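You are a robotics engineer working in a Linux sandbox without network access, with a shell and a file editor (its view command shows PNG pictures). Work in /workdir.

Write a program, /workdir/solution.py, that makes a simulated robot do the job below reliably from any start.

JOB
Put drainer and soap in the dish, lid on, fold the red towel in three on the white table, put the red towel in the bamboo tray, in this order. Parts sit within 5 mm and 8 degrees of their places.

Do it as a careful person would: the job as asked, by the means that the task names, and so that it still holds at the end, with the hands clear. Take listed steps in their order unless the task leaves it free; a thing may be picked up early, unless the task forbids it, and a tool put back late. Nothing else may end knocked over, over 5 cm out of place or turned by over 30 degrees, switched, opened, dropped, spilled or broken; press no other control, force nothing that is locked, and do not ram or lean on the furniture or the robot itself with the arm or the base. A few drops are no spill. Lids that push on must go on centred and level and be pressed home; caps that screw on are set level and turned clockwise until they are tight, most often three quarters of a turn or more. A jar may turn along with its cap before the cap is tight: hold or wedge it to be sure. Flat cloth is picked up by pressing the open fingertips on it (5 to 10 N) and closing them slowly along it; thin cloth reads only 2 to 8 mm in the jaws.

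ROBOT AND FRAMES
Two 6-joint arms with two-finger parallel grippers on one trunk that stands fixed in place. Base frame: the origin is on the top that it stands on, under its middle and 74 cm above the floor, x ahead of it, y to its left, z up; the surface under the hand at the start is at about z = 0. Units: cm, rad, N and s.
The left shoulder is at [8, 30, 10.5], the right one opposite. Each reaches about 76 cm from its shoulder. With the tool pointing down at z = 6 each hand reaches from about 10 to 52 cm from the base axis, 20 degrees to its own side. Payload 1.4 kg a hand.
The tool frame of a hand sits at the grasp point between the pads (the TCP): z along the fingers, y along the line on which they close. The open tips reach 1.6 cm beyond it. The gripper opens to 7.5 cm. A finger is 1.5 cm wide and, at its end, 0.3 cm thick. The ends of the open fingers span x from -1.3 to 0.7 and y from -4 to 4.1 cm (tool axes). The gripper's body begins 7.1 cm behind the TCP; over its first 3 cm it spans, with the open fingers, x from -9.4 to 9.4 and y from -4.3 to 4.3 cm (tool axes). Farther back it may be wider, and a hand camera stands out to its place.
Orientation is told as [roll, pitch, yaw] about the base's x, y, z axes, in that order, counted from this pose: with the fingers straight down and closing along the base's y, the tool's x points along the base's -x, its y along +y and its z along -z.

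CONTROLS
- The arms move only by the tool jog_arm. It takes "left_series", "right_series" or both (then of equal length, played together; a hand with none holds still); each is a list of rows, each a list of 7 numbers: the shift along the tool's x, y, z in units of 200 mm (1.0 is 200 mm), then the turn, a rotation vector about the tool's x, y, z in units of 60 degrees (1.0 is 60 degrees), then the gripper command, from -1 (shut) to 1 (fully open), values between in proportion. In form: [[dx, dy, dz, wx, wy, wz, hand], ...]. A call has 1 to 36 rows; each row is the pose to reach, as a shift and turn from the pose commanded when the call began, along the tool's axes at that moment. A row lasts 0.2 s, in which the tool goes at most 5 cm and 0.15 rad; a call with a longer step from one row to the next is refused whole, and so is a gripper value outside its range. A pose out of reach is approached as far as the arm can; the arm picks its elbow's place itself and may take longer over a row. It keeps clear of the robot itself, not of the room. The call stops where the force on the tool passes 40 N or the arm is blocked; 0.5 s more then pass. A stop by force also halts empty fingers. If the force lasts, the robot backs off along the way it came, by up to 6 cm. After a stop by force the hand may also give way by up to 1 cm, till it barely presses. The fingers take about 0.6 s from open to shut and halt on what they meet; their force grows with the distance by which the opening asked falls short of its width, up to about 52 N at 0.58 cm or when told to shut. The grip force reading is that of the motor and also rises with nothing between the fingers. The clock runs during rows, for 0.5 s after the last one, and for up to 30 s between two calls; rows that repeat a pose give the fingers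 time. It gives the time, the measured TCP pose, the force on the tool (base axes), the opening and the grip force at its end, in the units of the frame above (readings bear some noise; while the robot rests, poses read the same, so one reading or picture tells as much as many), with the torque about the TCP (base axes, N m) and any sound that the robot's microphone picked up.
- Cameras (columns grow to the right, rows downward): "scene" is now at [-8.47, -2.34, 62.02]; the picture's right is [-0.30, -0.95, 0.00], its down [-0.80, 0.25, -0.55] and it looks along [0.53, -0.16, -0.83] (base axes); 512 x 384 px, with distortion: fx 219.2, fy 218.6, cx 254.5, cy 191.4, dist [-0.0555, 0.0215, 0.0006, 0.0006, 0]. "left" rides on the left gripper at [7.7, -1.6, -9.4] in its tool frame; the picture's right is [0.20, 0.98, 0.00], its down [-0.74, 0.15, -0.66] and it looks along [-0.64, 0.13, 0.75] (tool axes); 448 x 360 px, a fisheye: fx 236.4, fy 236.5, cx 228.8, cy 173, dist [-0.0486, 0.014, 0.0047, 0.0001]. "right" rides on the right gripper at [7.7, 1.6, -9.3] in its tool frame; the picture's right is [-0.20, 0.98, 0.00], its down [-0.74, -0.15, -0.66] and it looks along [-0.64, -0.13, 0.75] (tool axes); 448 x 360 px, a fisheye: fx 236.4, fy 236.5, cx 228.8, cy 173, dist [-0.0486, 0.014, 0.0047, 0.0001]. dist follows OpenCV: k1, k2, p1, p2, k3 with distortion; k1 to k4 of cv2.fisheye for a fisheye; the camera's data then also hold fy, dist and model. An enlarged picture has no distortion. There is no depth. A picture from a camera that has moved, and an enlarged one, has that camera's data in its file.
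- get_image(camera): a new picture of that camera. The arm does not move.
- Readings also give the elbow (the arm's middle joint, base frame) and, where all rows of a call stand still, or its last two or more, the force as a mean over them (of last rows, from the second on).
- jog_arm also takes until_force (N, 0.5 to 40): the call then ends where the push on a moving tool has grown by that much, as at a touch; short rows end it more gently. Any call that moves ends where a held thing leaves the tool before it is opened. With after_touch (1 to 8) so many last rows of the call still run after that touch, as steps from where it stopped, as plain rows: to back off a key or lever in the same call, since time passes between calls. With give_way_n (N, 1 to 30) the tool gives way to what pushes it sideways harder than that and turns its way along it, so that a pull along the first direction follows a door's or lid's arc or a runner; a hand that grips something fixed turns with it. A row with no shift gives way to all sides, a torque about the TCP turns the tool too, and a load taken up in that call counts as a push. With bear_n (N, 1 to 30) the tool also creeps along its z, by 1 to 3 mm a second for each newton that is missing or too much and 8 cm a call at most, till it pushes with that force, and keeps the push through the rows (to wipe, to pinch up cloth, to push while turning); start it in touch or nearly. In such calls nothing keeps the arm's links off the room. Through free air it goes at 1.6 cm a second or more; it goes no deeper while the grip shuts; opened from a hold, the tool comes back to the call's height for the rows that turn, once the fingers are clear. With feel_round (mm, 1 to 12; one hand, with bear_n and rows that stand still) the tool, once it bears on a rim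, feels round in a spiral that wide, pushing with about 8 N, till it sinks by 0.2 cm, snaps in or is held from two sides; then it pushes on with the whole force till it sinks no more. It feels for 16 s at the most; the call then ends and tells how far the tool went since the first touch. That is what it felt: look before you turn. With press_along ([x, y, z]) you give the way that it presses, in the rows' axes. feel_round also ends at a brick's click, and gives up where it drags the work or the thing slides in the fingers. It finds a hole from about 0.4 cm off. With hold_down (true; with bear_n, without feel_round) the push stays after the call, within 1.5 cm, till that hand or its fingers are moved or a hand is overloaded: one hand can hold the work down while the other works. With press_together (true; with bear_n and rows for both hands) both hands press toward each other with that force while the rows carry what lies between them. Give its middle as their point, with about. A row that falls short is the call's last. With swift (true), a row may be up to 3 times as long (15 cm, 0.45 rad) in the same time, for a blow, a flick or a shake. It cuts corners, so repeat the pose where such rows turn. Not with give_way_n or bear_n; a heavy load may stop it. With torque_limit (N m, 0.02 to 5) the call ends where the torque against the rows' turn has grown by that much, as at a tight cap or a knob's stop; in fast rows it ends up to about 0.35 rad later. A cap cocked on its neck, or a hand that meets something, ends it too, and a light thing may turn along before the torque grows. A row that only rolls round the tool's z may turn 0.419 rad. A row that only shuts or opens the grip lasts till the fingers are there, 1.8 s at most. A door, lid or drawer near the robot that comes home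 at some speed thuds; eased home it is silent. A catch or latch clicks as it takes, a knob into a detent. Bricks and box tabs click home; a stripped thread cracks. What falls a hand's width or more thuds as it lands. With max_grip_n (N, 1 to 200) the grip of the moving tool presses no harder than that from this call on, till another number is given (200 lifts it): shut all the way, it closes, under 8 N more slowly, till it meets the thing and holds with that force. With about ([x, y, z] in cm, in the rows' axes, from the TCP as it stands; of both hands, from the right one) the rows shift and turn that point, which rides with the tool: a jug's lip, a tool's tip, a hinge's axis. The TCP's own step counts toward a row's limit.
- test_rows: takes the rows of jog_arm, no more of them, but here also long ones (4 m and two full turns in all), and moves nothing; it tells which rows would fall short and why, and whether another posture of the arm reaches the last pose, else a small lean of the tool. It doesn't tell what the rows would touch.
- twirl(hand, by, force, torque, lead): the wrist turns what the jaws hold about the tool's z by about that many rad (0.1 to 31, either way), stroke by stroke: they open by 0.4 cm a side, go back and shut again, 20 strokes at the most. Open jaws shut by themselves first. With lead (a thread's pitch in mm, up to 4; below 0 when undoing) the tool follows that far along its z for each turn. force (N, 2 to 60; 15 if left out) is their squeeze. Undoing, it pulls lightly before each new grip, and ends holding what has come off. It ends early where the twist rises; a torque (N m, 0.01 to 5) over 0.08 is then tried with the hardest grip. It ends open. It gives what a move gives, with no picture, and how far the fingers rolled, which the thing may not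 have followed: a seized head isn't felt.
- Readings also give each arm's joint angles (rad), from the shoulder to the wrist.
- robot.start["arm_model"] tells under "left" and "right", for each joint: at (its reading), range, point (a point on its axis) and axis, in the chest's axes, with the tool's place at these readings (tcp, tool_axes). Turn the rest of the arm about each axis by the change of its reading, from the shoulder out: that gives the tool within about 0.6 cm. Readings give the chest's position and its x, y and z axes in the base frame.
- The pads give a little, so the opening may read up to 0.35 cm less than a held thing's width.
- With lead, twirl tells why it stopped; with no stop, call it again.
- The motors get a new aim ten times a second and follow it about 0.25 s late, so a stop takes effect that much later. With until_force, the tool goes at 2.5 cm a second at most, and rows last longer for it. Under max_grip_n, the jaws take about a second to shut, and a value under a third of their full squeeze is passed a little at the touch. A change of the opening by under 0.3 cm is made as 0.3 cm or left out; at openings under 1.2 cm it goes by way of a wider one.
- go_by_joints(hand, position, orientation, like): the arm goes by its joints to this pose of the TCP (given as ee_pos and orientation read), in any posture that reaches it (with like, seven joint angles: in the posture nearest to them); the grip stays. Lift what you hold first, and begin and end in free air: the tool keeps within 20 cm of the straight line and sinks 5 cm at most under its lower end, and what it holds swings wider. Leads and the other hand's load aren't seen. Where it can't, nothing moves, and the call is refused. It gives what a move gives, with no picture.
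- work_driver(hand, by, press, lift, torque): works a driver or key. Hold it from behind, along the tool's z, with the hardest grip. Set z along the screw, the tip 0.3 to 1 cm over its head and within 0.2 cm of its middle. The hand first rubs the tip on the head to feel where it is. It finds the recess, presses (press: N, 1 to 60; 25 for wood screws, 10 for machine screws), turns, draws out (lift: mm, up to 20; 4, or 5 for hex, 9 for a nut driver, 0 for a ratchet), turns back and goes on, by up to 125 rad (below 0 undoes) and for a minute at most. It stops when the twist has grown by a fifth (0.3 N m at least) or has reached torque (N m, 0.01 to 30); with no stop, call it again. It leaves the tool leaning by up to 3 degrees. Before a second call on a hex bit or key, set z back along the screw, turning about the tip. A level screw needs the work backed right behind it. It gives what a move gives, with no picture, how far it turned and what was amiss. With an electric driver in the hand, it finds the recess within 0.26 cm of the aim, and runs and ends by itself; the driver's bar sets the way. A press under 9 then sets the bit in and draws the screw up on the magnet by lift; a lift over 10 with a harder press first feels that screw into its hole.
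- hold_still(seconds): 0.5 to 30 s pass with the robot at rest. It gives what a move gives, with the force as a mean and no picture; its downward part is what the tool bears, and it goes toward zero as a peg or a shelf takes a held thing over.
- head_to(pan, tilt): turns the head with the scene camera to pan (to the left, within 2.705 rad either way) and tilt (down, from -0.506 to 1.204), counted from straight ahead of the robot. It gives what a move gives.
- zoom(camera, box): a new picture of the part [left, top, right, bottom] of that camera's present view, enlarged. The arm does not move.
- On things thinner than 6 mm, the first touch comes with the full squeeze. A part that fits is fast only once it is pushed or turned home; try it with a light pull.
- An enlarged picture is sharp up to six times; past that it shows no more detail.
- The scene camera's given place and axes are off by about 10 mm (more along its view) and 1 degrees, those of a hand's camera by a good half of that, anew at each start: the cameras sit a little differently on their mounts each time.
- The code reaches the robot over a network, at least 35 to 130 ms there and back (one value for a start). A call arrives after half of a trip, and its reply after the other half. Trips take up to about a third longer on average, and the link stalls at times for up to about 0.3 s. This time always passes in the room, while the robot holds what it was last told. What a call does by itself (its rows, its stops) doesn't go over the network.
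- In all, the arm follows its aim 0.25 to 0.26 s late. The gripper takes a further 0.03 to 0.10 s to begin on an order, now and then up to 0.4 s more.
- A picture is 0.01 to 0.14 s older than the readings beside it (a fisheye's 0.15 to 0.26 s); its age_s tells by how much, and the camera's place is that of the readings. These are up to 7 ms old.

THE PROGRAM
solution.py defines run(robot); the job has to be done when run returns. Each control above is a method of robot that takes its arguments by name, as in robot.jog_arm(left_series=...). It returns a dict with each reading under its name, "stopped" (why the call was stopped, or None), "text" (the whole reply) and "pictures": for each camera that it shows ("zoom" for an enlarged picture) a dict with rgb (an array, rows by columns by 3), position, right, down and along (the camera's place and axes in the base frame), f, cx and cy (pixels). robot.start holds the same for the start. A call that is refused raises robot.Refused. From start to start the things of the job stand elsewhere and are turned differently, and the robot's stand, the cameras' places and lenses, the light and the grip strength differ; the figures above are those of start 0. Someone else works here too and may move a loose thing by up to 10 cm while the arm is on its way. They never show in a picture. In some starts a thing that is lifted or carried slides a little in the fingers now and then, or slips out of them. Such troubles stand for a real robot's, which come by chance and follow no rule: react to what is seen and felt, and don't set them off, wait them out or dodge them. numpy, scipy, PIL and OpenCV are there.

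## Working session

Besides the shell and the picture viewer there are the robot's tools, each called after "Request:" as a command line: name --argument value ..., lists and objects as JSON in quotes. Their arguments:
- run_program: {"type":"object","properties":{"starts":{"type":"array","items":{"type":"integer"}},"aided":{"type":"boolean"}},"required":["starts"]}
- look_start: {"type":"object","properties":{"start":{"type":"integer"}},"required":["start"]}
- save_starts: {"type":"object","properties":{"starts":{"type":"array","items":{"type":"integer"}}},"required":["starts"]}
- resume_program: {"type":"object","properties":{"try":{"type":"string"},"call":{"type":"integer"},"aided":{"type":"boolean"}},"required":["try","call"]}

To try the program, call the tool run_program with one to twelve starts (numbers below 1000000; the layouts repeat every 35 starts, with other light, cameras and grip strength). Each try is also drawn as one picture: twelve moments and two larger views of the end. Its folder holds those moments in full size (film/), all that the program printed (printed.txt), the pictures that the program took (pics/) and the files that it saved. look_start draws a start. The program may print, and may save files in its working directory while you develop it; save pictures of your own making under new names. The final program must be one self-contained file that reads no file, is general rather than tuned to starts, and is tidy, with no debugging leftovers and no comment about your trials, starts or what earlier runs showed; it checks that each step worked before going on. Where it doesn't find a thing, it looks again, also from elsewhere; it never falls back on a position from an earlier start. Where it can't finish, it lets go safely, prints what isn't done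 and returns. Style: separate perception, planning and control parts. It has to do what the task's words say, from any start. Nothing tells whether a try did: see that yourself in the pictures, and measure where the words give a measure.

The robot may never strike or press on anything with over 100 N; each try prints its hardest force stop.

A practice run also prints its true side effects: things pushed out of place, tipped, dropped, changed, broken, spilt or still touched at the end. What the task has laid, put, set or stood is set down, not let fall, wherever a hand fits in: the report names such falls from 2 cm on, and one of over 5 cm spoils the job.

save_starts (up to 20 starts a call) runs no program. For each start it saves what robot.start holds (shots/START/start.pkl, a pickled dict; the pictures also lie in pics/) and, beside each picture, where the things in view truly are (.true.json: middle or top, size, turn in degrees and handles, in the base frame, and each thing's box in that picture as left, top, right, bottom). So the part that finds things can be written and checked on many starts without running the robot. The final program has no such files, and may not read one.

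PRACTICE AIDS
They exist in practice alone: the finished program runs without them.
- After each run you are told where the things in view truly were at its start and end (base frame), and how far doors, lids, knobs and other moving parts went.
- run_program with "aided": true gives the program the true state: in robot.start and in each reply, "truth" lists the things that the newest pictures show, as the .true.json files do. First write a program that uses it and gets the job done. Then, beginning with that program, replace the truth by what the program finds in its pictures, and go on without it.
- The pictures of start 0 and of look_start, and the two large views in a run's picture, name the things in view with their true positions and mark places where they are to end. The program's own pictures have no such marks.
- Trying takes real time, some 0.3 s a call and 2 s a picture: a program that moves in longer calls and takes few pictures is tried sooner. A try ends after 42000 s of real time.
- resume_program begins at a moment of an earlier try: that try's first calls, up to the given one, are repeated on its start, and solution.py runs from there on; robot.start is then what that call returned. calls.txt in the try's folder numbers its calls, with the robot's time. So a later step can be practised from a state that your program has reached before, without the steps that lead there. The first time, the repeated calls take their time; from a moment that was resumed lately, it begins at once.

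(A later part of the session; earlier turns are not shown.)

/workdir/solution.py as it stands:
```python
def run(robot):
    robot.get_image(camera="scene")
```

View /workdir/dev/ta.png

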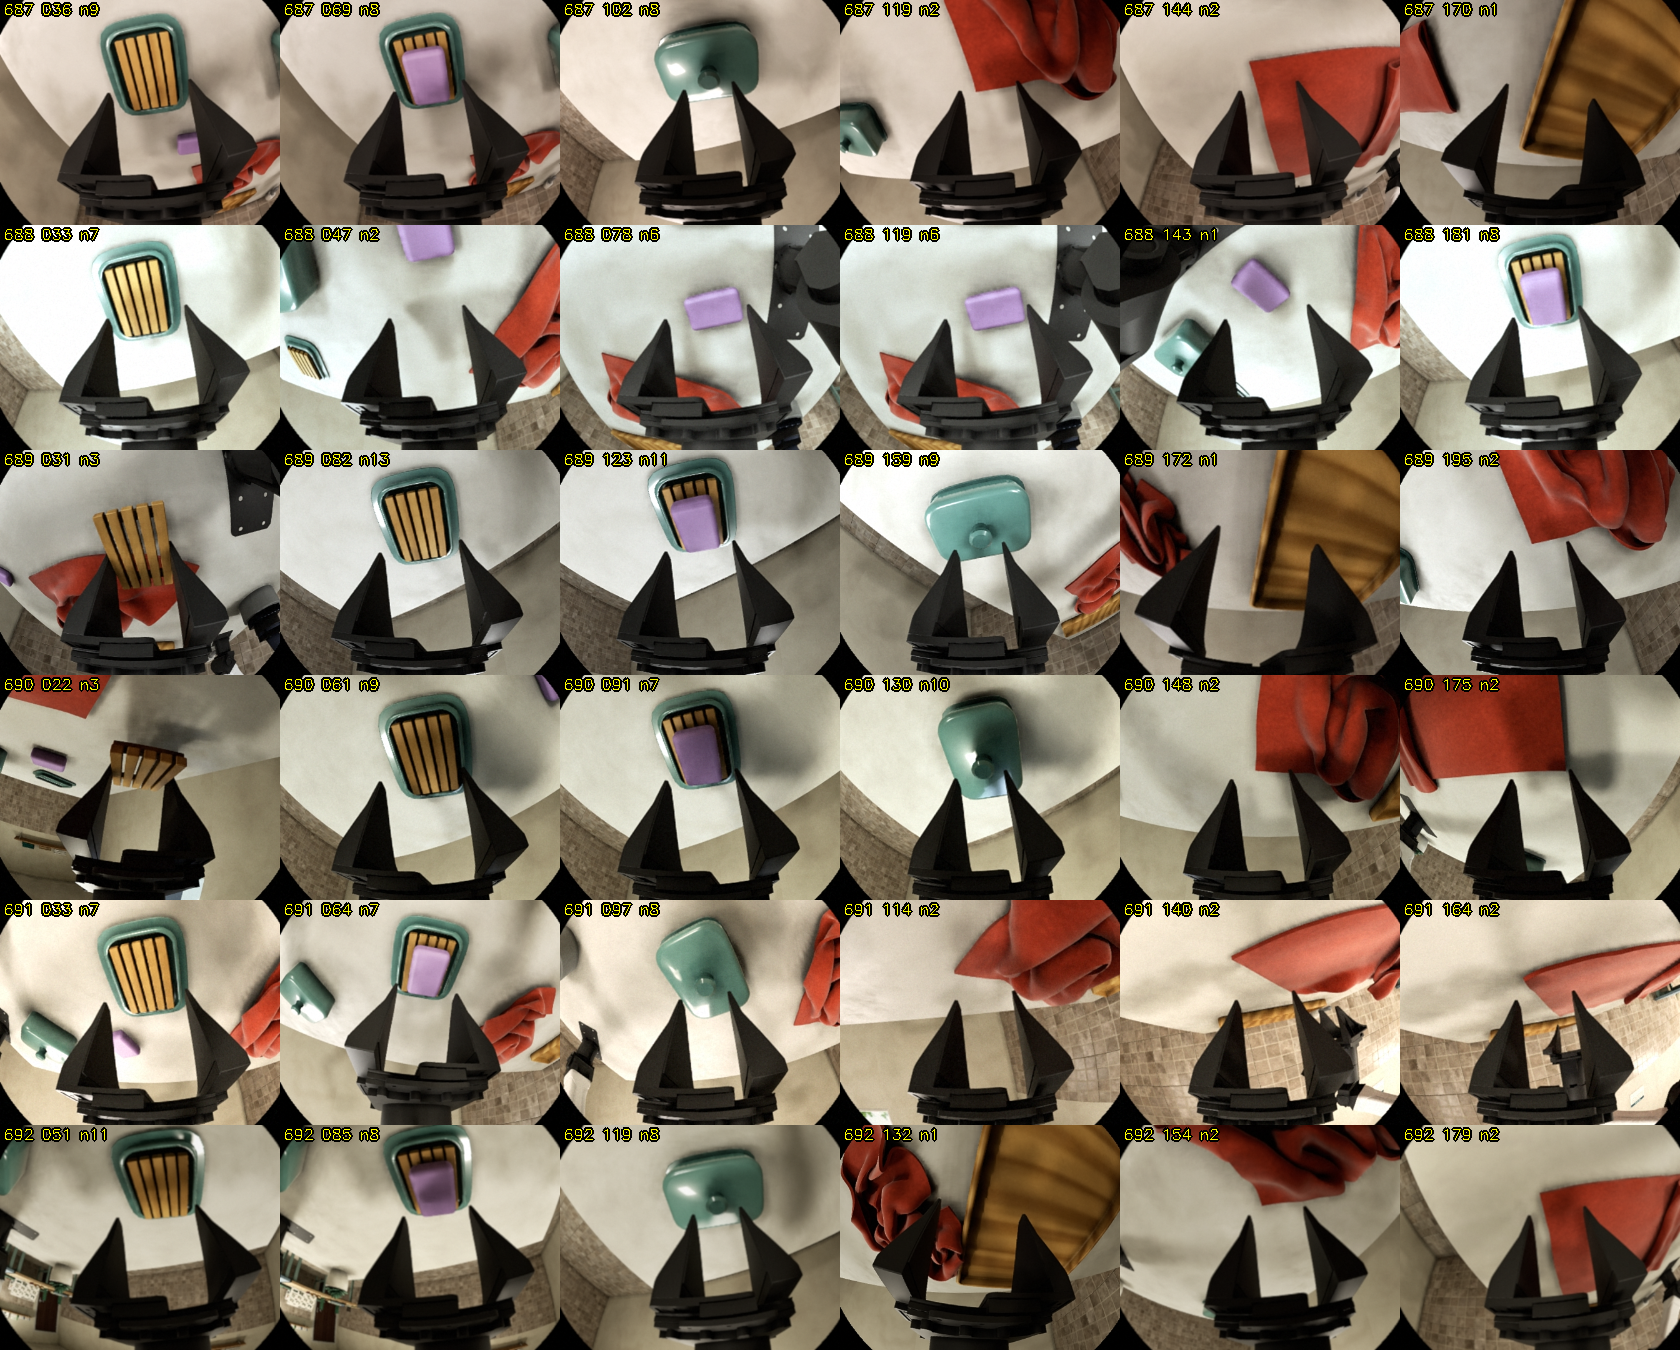

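View /workdir/dev/tb.png

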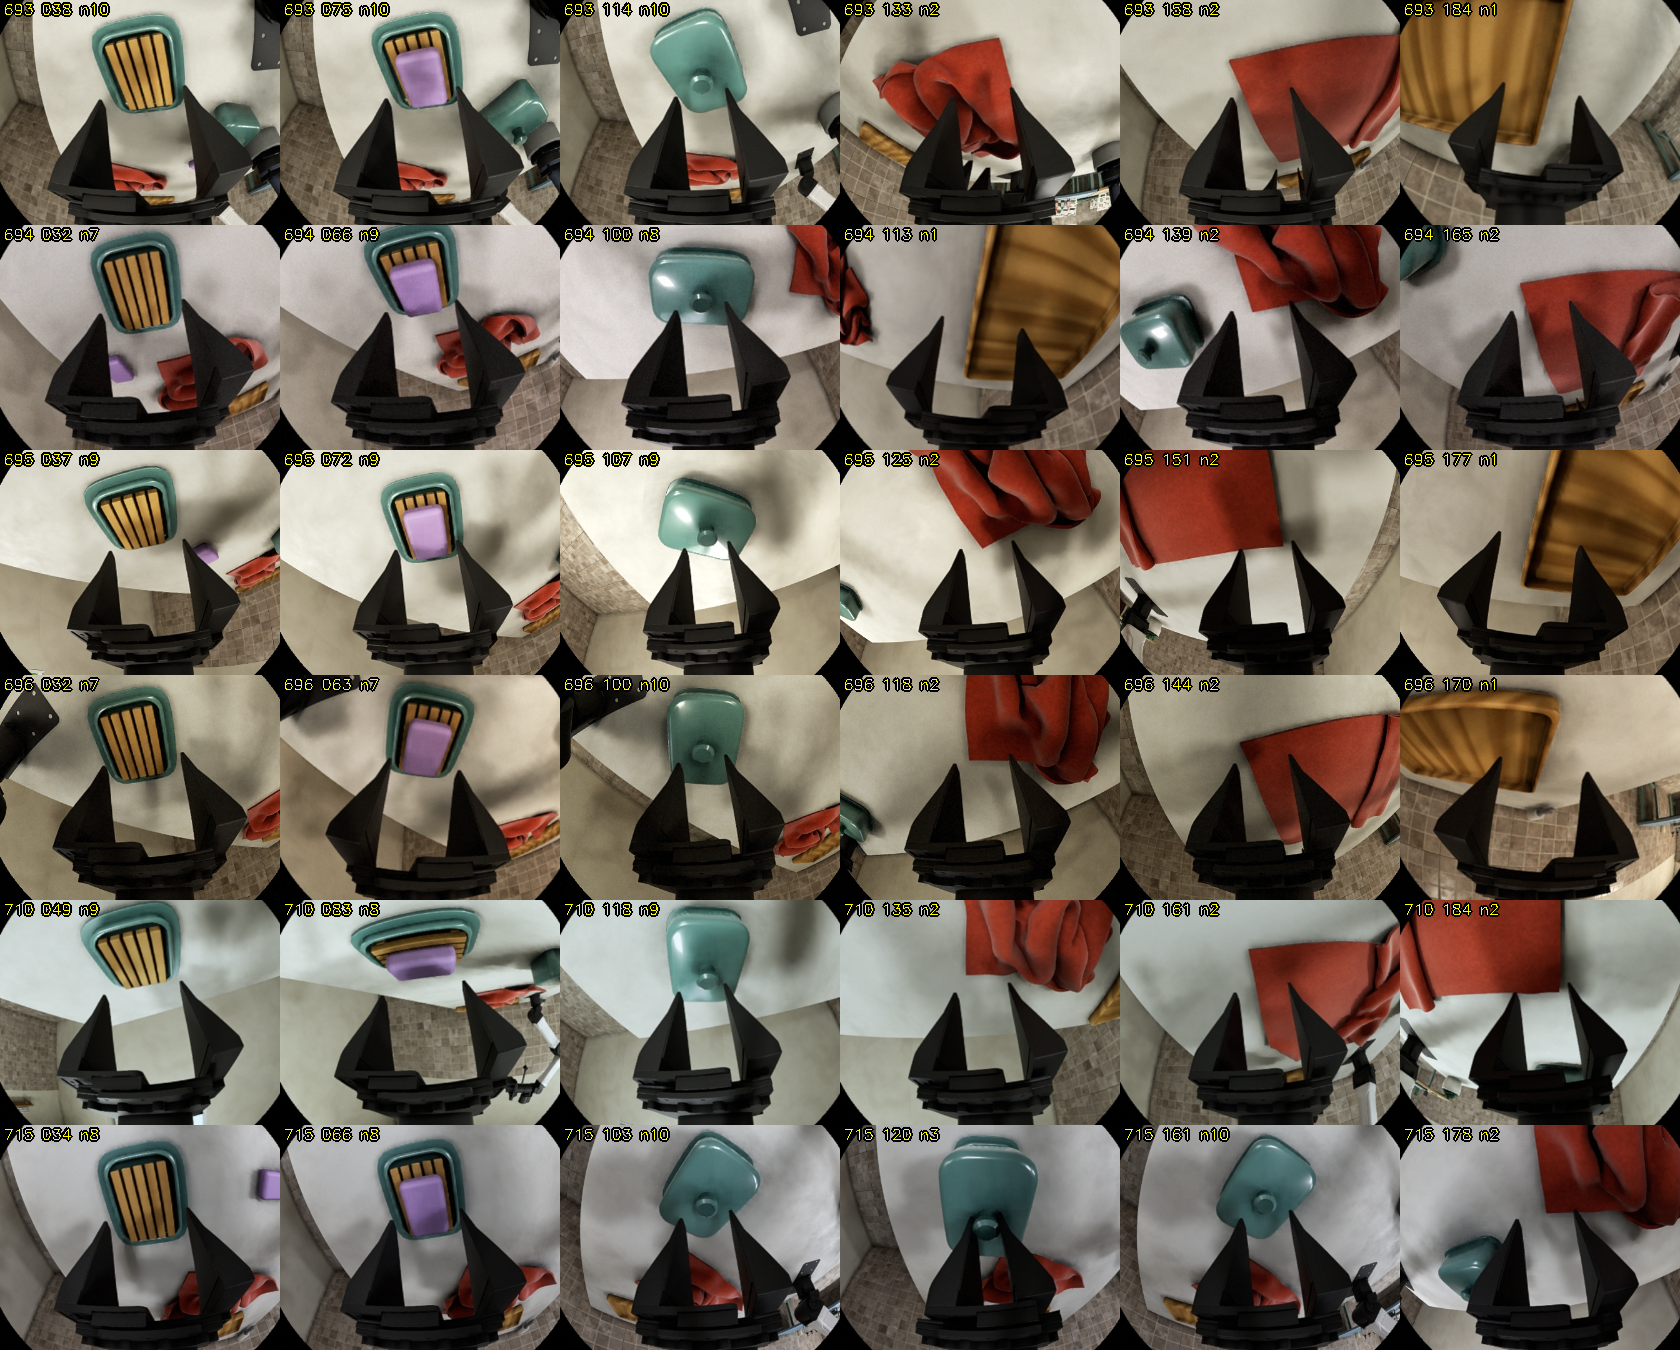

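Request:
resume_program --try "119_start687" --call 70

```text
start 687: the program ran to its end; ended at 56 s after 1 calls; force stops 0; side effects: none; picture: runs/121_start687/film.png
truly, at the start (base frame, cm): teal soap dish middle [40.7, -32.2, 0.7], turned 68.0 degrees; slatted soap drainer middle [54.8, -23.7, 0.7], turned -55.0 degrees; purple soap bar middle [40.3, -18.0, 1.0], turned 157.0 degrees; teal china lid middle [19.0, -24.3, 3.2], turned 99.0 degrees; red towel middle [36.9, 2.7, 1.9], its own corners [[49.1, 10.4, 0.3], [33.4, 8.9, 0.4], [17.2, -0.2, 3.1], [43.8, -9.5, 0.3]], 32% lying open; white table top [31.4, 6.0, 0.0], turned 81.0 degrees; bamboo tray inside top [47.0, 38.8, 0.6], turned 67.0 degrees; bamboo tray middle [47.0, 38.8, 1.4], turned 67.0 degrees
truly, at the end (base frame, cm): teal soap dish middle [40.7, -32.2, 0.7], turned 68.0 degrees; slatted soap drainer middle [40.5, -32.1, 1.3], turned -111.0 degrees; purple soap bar middle [40.5, -32.1, 2.9], turned -112.0 degrees; teal china lid middle [19.0, -24.3, 3.2], turned 99.0 degrees; red towel middle [36.9, 2.7, 1.9], its own corners [[49.1, 10.4, 0.3], [33.4, 8.9, 0.4], [17.2, -0.2, 3.1], [43.8, -9.5, 0.3]], 32% lying open; white table top [31.4, 6.0, 0.0], turned 81.0 degrees; bamboo tray inside top [47.0, 38.8, 0.6], turned 67.0 degrees
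```

Request:
resume_program --try "119_start688" --call 174

```text
start 688: the program ran to its end; ended at 127 s after 1 calls; force stops 0; side effects: none; picture: runs/122_start688/film.png
truly, at the start (base frame, cm): teal soap dish middle [36.0, -46.4, 0.7], turned -13.0 degrees; slatted soap drainer middle [46.2, -26.5, 0.7], turned 51.0 degrees; purple soap bar middle [25.2, -23.8, 1.0], turned 13.0 degrees; teal china lid middle [18.4, -41.6, 3.2], turned 88.0 degrees; red towel middle [29.5, -4.9, 2.0], its own corners [[42.0, 2.5, 0.9], [26.1, 1.1, 0.3], [10.3, -6.3, 2.5], [37.0, -16.3, 0.3]], 29% lying open; white table top [23.5, -1.0, 0.0], turned 84.0 degrees; bamboo tray inside top [39.5, 37.2, 0.6], turned 102.0 degrees; bamboo tray middle [39.5, 37.2, 1.4], turned 102.0 degrees; succulent middle [-10.9, -58.7, 5.3], turned 84.0 degrees
truly, at the end (base frame, cm): teal soap dish middle [35.9, -47.0, 0.7], turned -13.0 degrees; slatted soap drainer middle [35.9, -47.0, 1.3], turned -13.0 degrees; purple soap bar middle [36.1, -47.0, 2.9], turned -13.0 degrees; teal china lid middle [18.4, -41.6, 3.2], turned 88.0 degrees; red towel middle [29.5, -4.9, 2.0], its own corners [[42.0, 2.5, 0.9], [26.1, 1.1, 0.3], [10.3, -6.3, 2.5], [37.0, -16.3, 0.3]], 29% lying open; white table top [23.5, -1.0, 0.0], turned 84.0 degrees; bamboo tray inside top [39.5, 37.2, 0.6], turned 102.0 degrees; bamboo tray middle [39.5, 37.2, 1.4], turned 102.0 degrees
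```

Request:
resume_program --try "119_start689" --call 119

```text
start 689: the program ran to its end; ended at 104 s after 1 calls; force stops 0; side effects: none; picture: runs/123_start689/film.png
truly, at the start (base frame, cm): teal soap dish middle [39.0, -50.8, 0.7], turned -43.0 degrees; slatted soap drainer middle [19.6, -24.3, 0.7], turned 81.0 degrees; purple soap bar middle [51.4, -26.9, 1.0], turned 135.0 degrees; teal china lid middle [12.3, -48.5, 3.2], turned 62.0 degrees; red towel middle [34.0, -12.0, 1.9], its own corners [[45.4, -3.4, 0.3], [30.3, -5.8, 0.3], [14.8, -16.6, 3.2], [42.4, -23.3, 0.3]], 32% lying open; white table top [26.1, -8.2, 0.0], turned 77.0 degrees; bamboo tray inside top [44.7, 19.2, 0.6], turned 67.0 degrees; bamboo tray middle [44.7, 19.2, 1.4], turned 67.0 degrees; lint roller middle [9.1, 53.0, 2.6], turned 81.0 degrees
truly, at the end (base frame, cm): teal soap dish middle [39.0, -50.8, 0.7], turned -43.0 degrees; slatted soap drainer middle [39.0, -50.7, 1.3], turned -44.0 degrees; purple soap bar middle [39.2, -50.8, 2.9], turned 139.0 degrees; teal china lid middle [12.3, -48.5, 3.2], turned 62.0 degrees; red towel middle [34.0, -12.0, 1.9], its own corners [[45.4, -3.4, 0.3], [30.3, -5.8, 0.3], [14.3, -17.3, 0.5], [42.5, -23.4, 0.3]], 32% lying open; white table top [26.1, -8.2, 0.0], turned 77.0 degrees; bamboo tray inside top [44.7, 19.2, 0.6], turned 67.0 degrees
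```

Request:
resume_program --try "119_start690" --call 90

```text
start 690: the program ran to its end; ended at 77 s after 1 calls; force stops 0; side effects: none; picture: runs/124_start690/film.png
truly, at the start (base frame, cm): teal soap dish middle [40.1, -33.0, 0.7], turned -32.0 degrees; slatted soap drainer middle [50.9, -3.3, 0.7], turned -68.0 degrees; purple soap bar middle [40.4, -15.5, 1.0], turned -3.0 degrees; teal china lid middle [23.5, -23.4, 3.2], turned -118.0 degrees; red towel middle [36.5, 8.3, 1.9], its own corners [[47.4, 16.9, 0.3], [32.1, 13.7, 0.3], [26.8, 10.2, 3.6], [44.5, -2.5, 0.3]], 28% lying open; white table top [26.9, 9.5, 0.0], turned 84.0 degrees; bamboo tray inside top [39.4, 36.4, 0.6], turned 84.0 degrees; bamboo tray middle [39.4, 36.4, 1.4], turned 84.0 degrees
truly, at the end (base frame, cm): teal soap dish middle [40.4, -32.6, 0.7], turned -32.0 degrees; slatted soap drainer middle [40.3, -32.6, 1.3], turned 149.0 degrees; purple soap bar middle [40.5, -32.6, 2.9], turned -33.0 degrees; teal china lid middle [23.5, -23.4, 3.2], turned -118.0 degrees; red towel middle [36.5, 8.3, 1.9], its own corners [[47.4, 16.9, 0.3], [32.1, 13.7, 0.3], [26.8, 10.2, 3.6], [44.5, -2.5, 0.3]], 28% lying open; white table top [26.9, 9.5, 0.0], turned 84.0 degrees; bamboo tray inside top [39.4, 36.4, 0.6], turned 84.0 degrees; bamboo tray middle [39.4, 36.4, 1.4], turned 84.0 degrees
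```

Request:
resume_program --try "119_start691" --call 65

```text
start 691: the program ran to its end; ended at 56 s after 1 calls; force stops 0; side effects: none; picture: runs/125_start691/film.png
truly, at the start (base frame, cm): teal soap dish middle [26.8, 7.2, 0.7], turned 145.0 degrees; slatted soap drainer middle [42.6, -14.2, 0.7], turned -50.0 degrees; purple soap bar middle [32.8, -5.0, 1.0], turned -18.0 degrees; teal china lid middle [21.4, -15.1, 3.2], turned 0.0 degrees; red towel middle [49.5, 18.4, 2.1], its own corners [[63.7, 17.4, 0.6], [49.8, 25.3, 0.3], [42.3, 27.7, 3.6], [48.5, 5.8, 0.3]], 25% lying open; white table top [41.7, 24.4, 0.0], turned 47.0 degrees; bamboo tray inside top [70.5, 52.0, 0.6], turned 40.0 degrees; bamboo tray middle [70.5, 52.0, 1.4], turned 40.0 degrees
truly, at the end (base frame, cm): teal soap dish middle [26.8, 7.2, 0.7], turned 145.0 degrees; slatted soap drainer middle [26.7, 7.2, 1.3], turned -35.0 degrees; purple soap bar middle [26.7, 7.3, 2.9], turned -35.0 degrees; teal china lid middle [21.4, -15.1, 3.2], turned 0.0 degrees; red towel middle [49.5, 18.4, 2.1], its own corners [[63.7, 17.4, 0.6], [49.8, 25.3, 0.3], [42.3, 27.7, 3.6], [48.5, 5.8, 0.3]], 25% lying open; white table top [41.7, 24.4, 0.0], turned 47.0 degrees; bamboo tray inside top [70.5, 52.0, 0.6], turned 40.0 degrees
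```

Request:
resume_program --try "119_start692" --call 83

```text
start 692: the program ran to its end; ended at 74 s after 1 calls; force stops 0; side effects: none; picture: runs/126_start692/film.png
truly, at the start (base frame, cm): teal soap dish middle [37.1, -43.3, 0.7], turned 68.0 degrees; slatted soap drainer middle [53.7, -29.5, 0.7], turned -57.0 degrees; purple soap bar middle [50.9, -17.5, 1.0], turned 160.0 degrees; teal china lid middle [25.6, -24.8, 3.2], turned -76.0 degrees; red towel middle [37.8, 2.7, 2.0], its own corners [[46.5, 9.6, 3.8], [36.9, 10.8, 0.3], [18.3, 3.7, 0.3], [38.0, -9.8, 0.3]], 29% lying open; white table top [27.3, 1.2, 0.0], turned 83.0 degrees; bamboo tray inside top [41.6, 25.1, 0.6], turned 67.0 degrees; bamboo tray middle [41.6, 25.1, 1.4], turned 67.0 degrees
truly, at the end (base frame, cm): teal soap dish middle [37.3, -43.4, 0.7], turned 68.0 degrees; slatted soap drainer middle [37.2, -43.4, 1.3], turned -112.0 degrees; purple soap bar middle [37.3, -43.4, 2.9], turned 68.0 degrees; teal china lid middle [25.6, -24.8, 3.2], turned -76.0 degrees; red towel middle [37.8, 2.7, 2.0], its own corners [[46.5, 9.6, 3.8], [36.9, 10.8, 0.3], [18.3, 3.7, 0.3], [38.0, -9.8, 0.3]], 29% lying open; white table top [27.3, 1.2, 0.0], turned 83.0 degrees; bamboo tray inside top [41.6, 25.1, 0.6], turned 67.0 degrees; bamboo tray middle [41.6, 25.1, 1.4], turned 67.0 degrees
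```

Request:
resume_program --try "119_start693" --call 77

```text
start 693: the program ran to its end; ended at 63 s after 1 calls; force stops 0; side effects: none; picture: runs/127_start693/film.png
truly, at the start (base frame, cm): teal soap dish middle [23.2, -22.3, 0.7], turned 86.0 degrees; slatted soap drainer middle [33.8, -9.9, 0.7], turned 153.0 degrees; purple soap bar middle [15.5, 3.0, 1.0], turned -143.0 degrees; teal china lid middle [12.3, -8.9, 3.2], turned 68.0 degrees; red towel middle [38.9, 11.1, 2.0], its own corners [[53.1, 12.9, 1.2], [38.3, 18.2, 0.3], [30.9, 18.2, 3.1], [39.3, -2.3, 0.3]], 27% lying open; white table top [26.3, 22.7, 0.0], turned 58.0 degrees; bamboo tray inside top [47.0, 55.8, 0.6], turned 71.0 degrees; bamboo tray middle [47.0, 55.8, 1.4], turned 71.0 degrees
truly, at the end (base frame, cm): teal soap dish middle [23.2, -22.3, 0.7], turned 86.0 degrees; slatted soap drainer middle [23.0, -22.6, 1.3], turned -92.0 degrees; purple soap bar middle [22.8, -22.4, 2.9], turned -93.0 degrees; teal china lid middle [11.6, -12.1, 3.2], turned 40.0 degrees; red towel middle [38.9, 11.1, 2.0], its own corners [[53.1, 12.9, 1.2], [38.3, 18.2, 0.3], [30.9, 18.2, 3.1], [39.3, -2.3, 0.3]], 27% lying open; white table top [26.3, 22.7, 0.0], turned 58.0 degrees; bamboo tray inside top [47.0, 55.8, 0.6], turned 71.0 degrees
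```

Request:
resume_program --try "119_start694" --call 68

```text
start 694: the program ran to its end; ended at 56 s after 1 calls; force stops 0; side effects: none; picture: runs/128_start694/film.png
truly, at the start (base frame, cm): teal soap dish middle [38.8, -20.3, 0.7], turned 63.0 degrees; slatted soap drainer middle [46.5, -34.6, 0.7], turned -176.0 degrees; purple soap bar middle [50.8, -11.5, 1.0], turned 75.0 degrees; teal china lid middle [29.4, -39.2, 3.2], turned -87.0 degrees; red towel middle [39.7, 3.2, 2.0], its own corners [[52.5, 9.5, 0.9], [36.9, 9.7, 0.3], [29.9, 6.4, 3.1], [44.7, -8.2, 0.3]], 27% lying open; white table top [27.1, 3.9, 0.0], turned 80.0 degrees; bamboo tray inside top [40.3, 41.5, 0.6], turned 90.0 degrees; bamboo tray middle [40.3, 41.5, 1.4], turned 90.0 degrees
truly, at the end (base frame, cm): teal soap dish middle [38.8, -20.3, 0.7], turned 63.0 degrees; slatted soap drainer middle [38.8, -20.2, 1.3], turned -116.0 degrees; purple soap bar middle [38.9, -20.3, 2.9], turned 63.0 degrees; teal china lid middle [29.4, -39.2, 3.2], turned -87.0 degrees; red towel middle [39.7, 3.2, 2.0], its own corners [[52.5, 9.5, 0.9], [36.9, 9.7, 0.3], [29.9, 6.4, 3.1], [44.7, -8.2, 0.3]], 27% lying open; white table top [27.1, 3.9, 0.0], turned 80.0 degrees; bamboo tray inside top [40.3, 41.5, 0.6], turned 90.0 degrees
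```

Request:
resume_program --try "119_start695" --call 73

```text
start 695: the program ran to its end; ended at 56 s after 1 calls; force stops 0; side effects: none; picture: runs/129_start695/film.png
truly, at the start (base frame, cm): teal soap dish middle [33.6, -38.5, 0.7], turned 44.0 degrees; slatted soap drainer middle [53.8, -10.3, 0.7], turned -162.0 degrees; purple soap bar middle [36.0, -23.5, 1.0], turned -100.0 degrees; teal china lid middle [17.7, -7.0, 3.2], turned -51.0 degrees; red towel middle [33.1, 7.8, 2.0], its own corners [[44.3, 17.0, 0.4], [28.8, 13.4, 0.3], [13.8, 2.6, 2.3], [41.9, -1.9, 0.3]], 29% lying open; white table top [27.6, 9.5, 0.0], turned 84.0 degrees; bamboo tray inside top [37.6, 50.0, 0.6], turned 82.0 degrees; bamboo tray middle [37.6, 50.0, 1.4], turned 82.0 degrees
truly, at the end (base frame, cm): teal soap dish middle [34.0, -39.0, 0.7], turned 44.0 degrees; slatted soap drainer middle [33.8, -39.0, 1.3], turned -137.0 degrees; purple soap bar middle [33.7, -39.0, 2.9], turned -136.0 degrees; teal china lid middle [17.7, -7.0, 3.2], turned -51.0 degrees; red towel middle [33.1, 7.8, 2.0], its own corners [[44.3, 17.0, 0.4], [28.8, 13.4, 0.3], [13.8, 2.6, 2.3], [41.9, -1.9, 0.3]], 29% lying open; white table top [27.6, 9.5, 0.0], turned 84.0 degrees; bamboo tray inside top [37.6, 50.0, 0.6], turned 82.0 degrees
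```

Request:
resume_program --try "119_start696" --call 65

```text
start 696: the program ran to its end; ended at 52 s after 1 calls; force stops 0; side effects: none; picture: runs/130_start696/film.png
truly, at the start (base frame, cm): teal soap dish middle [16.5, -13.5, 0.7], turned -15.0 degrees; slatted soap drainer middle [36.0, 2.1, 0.7], turned 9.0 degrees; purple soap bar middle [29.8, 14.1, 1.0], turned 44.0 degrees; teal china lid middle [8.8, 12.9, 3.2], turned -20.0 degrees; red towel middle [50.6, 12.9, 2.0], its own corners [[61.6, 3.2, 1.1], [55.4, 18.3, 0.3], [41.9, 31.0, 0.9], [42.4, 2.5, 0.3]], 30% lying open; white table top [45.2, 27.8, 0.0], turned 34.0 degrees; bamboo tray inside top [70.4, 37.1, 0.6], turned 54.0 degrees; bamboo tray middle [70.4, 37.1, 1.4], turned 54.0 degrees
truly, at the end (base frame, cm): teal soap dish middle [16.5, -13.7, 0.7], turned -14.0 degrees; slatted soap drainer middle [16.5, -13.7, 1.3], turned -14.0 degrees; purple soap bar middle [16.5, -13.9, 2.9], turned -15.0 degrees; teal china lid middle [8.8, 12.9, 3.2], turned -20.0 degrees; red towel middle [50.6, 12.9, 2.0], its own corners [[61.6, 3.2, 1.1], [55.4, 18.3, 0.3], [41.9, 31.0, 0.9], [42.4, 2.5, 0.3]], 30% lying open; white table top [45.2, 27.8, 0.0], turned 34.0 degrees; bamboo tray inside top [70.4, 37.1, 0.6], turned 54.0 degrees
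```

Request:
resume_program --try "119_start710" --call 82

```text
start 710: the program ran to its end; ended at 72 s after 1 calls; force stops 0; side effects: none; picture: runs/131_start710/film.png
truly, at the start (base frame, cm): teal soap dish middle [48.6, -33.4, 0.7], turned -10.0 degrees; slatted soap drainer middle [56.7, -14.0, 0.7], turned 60.0 degrees; purple soap bar middle [52.5, 6.5, 1.0], turned -20.0 degrees; teal china lid middle [25.7, -23.4, 3.2], turned -7.0 degrees; red towel middle [33.5, 8.6, 1.9], its own corners [[41.0, 21.0, 0.5], [27.5, 12.1, 0.3], [16.9, -1.7, 2.8], [44.5, 2.0, 0.3]], 28% lying open; white table top [25.1, 8.1, 0.0], turned 100.0 degrees; bamboo tray inside top [31.0, 43.9, 0.6], turned 109.0 degrees; bamboo tray middle [31.0, 43.9, 1.4], turned 109.0 degrees; succulent middle [8.0, -56.8, 5.3], turned 100.0 degrees
truly, at the end (base frame, cm): teal soap dish middle [48.6, -33.4, 0.7], turned -10.0 degrees; slatted soap drainer middle [48.3, -33.4, 1.3], turned -10.0 degrees; purple soap bar middle [48.3, -33.5, 2.9], turned -10.0 degrees; teal china lid middle [25.7, -23.4, 3.2], turned -7.0 degrees; red towel middle [33.5, 8.6, 1.9], its own corners [[41.0, 21.0, 0.5], [27.5, 12.1, 0.3], [16.9, -1.7, 2.8], [44.5, 2.0, 0.3]], 28% lying open; white table top [25.1, 8.1, 0.0], turned 100.0 degrees; bamboo tray inside top [31.0, 43.9, 0.6], turned 109.0 degrees
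```

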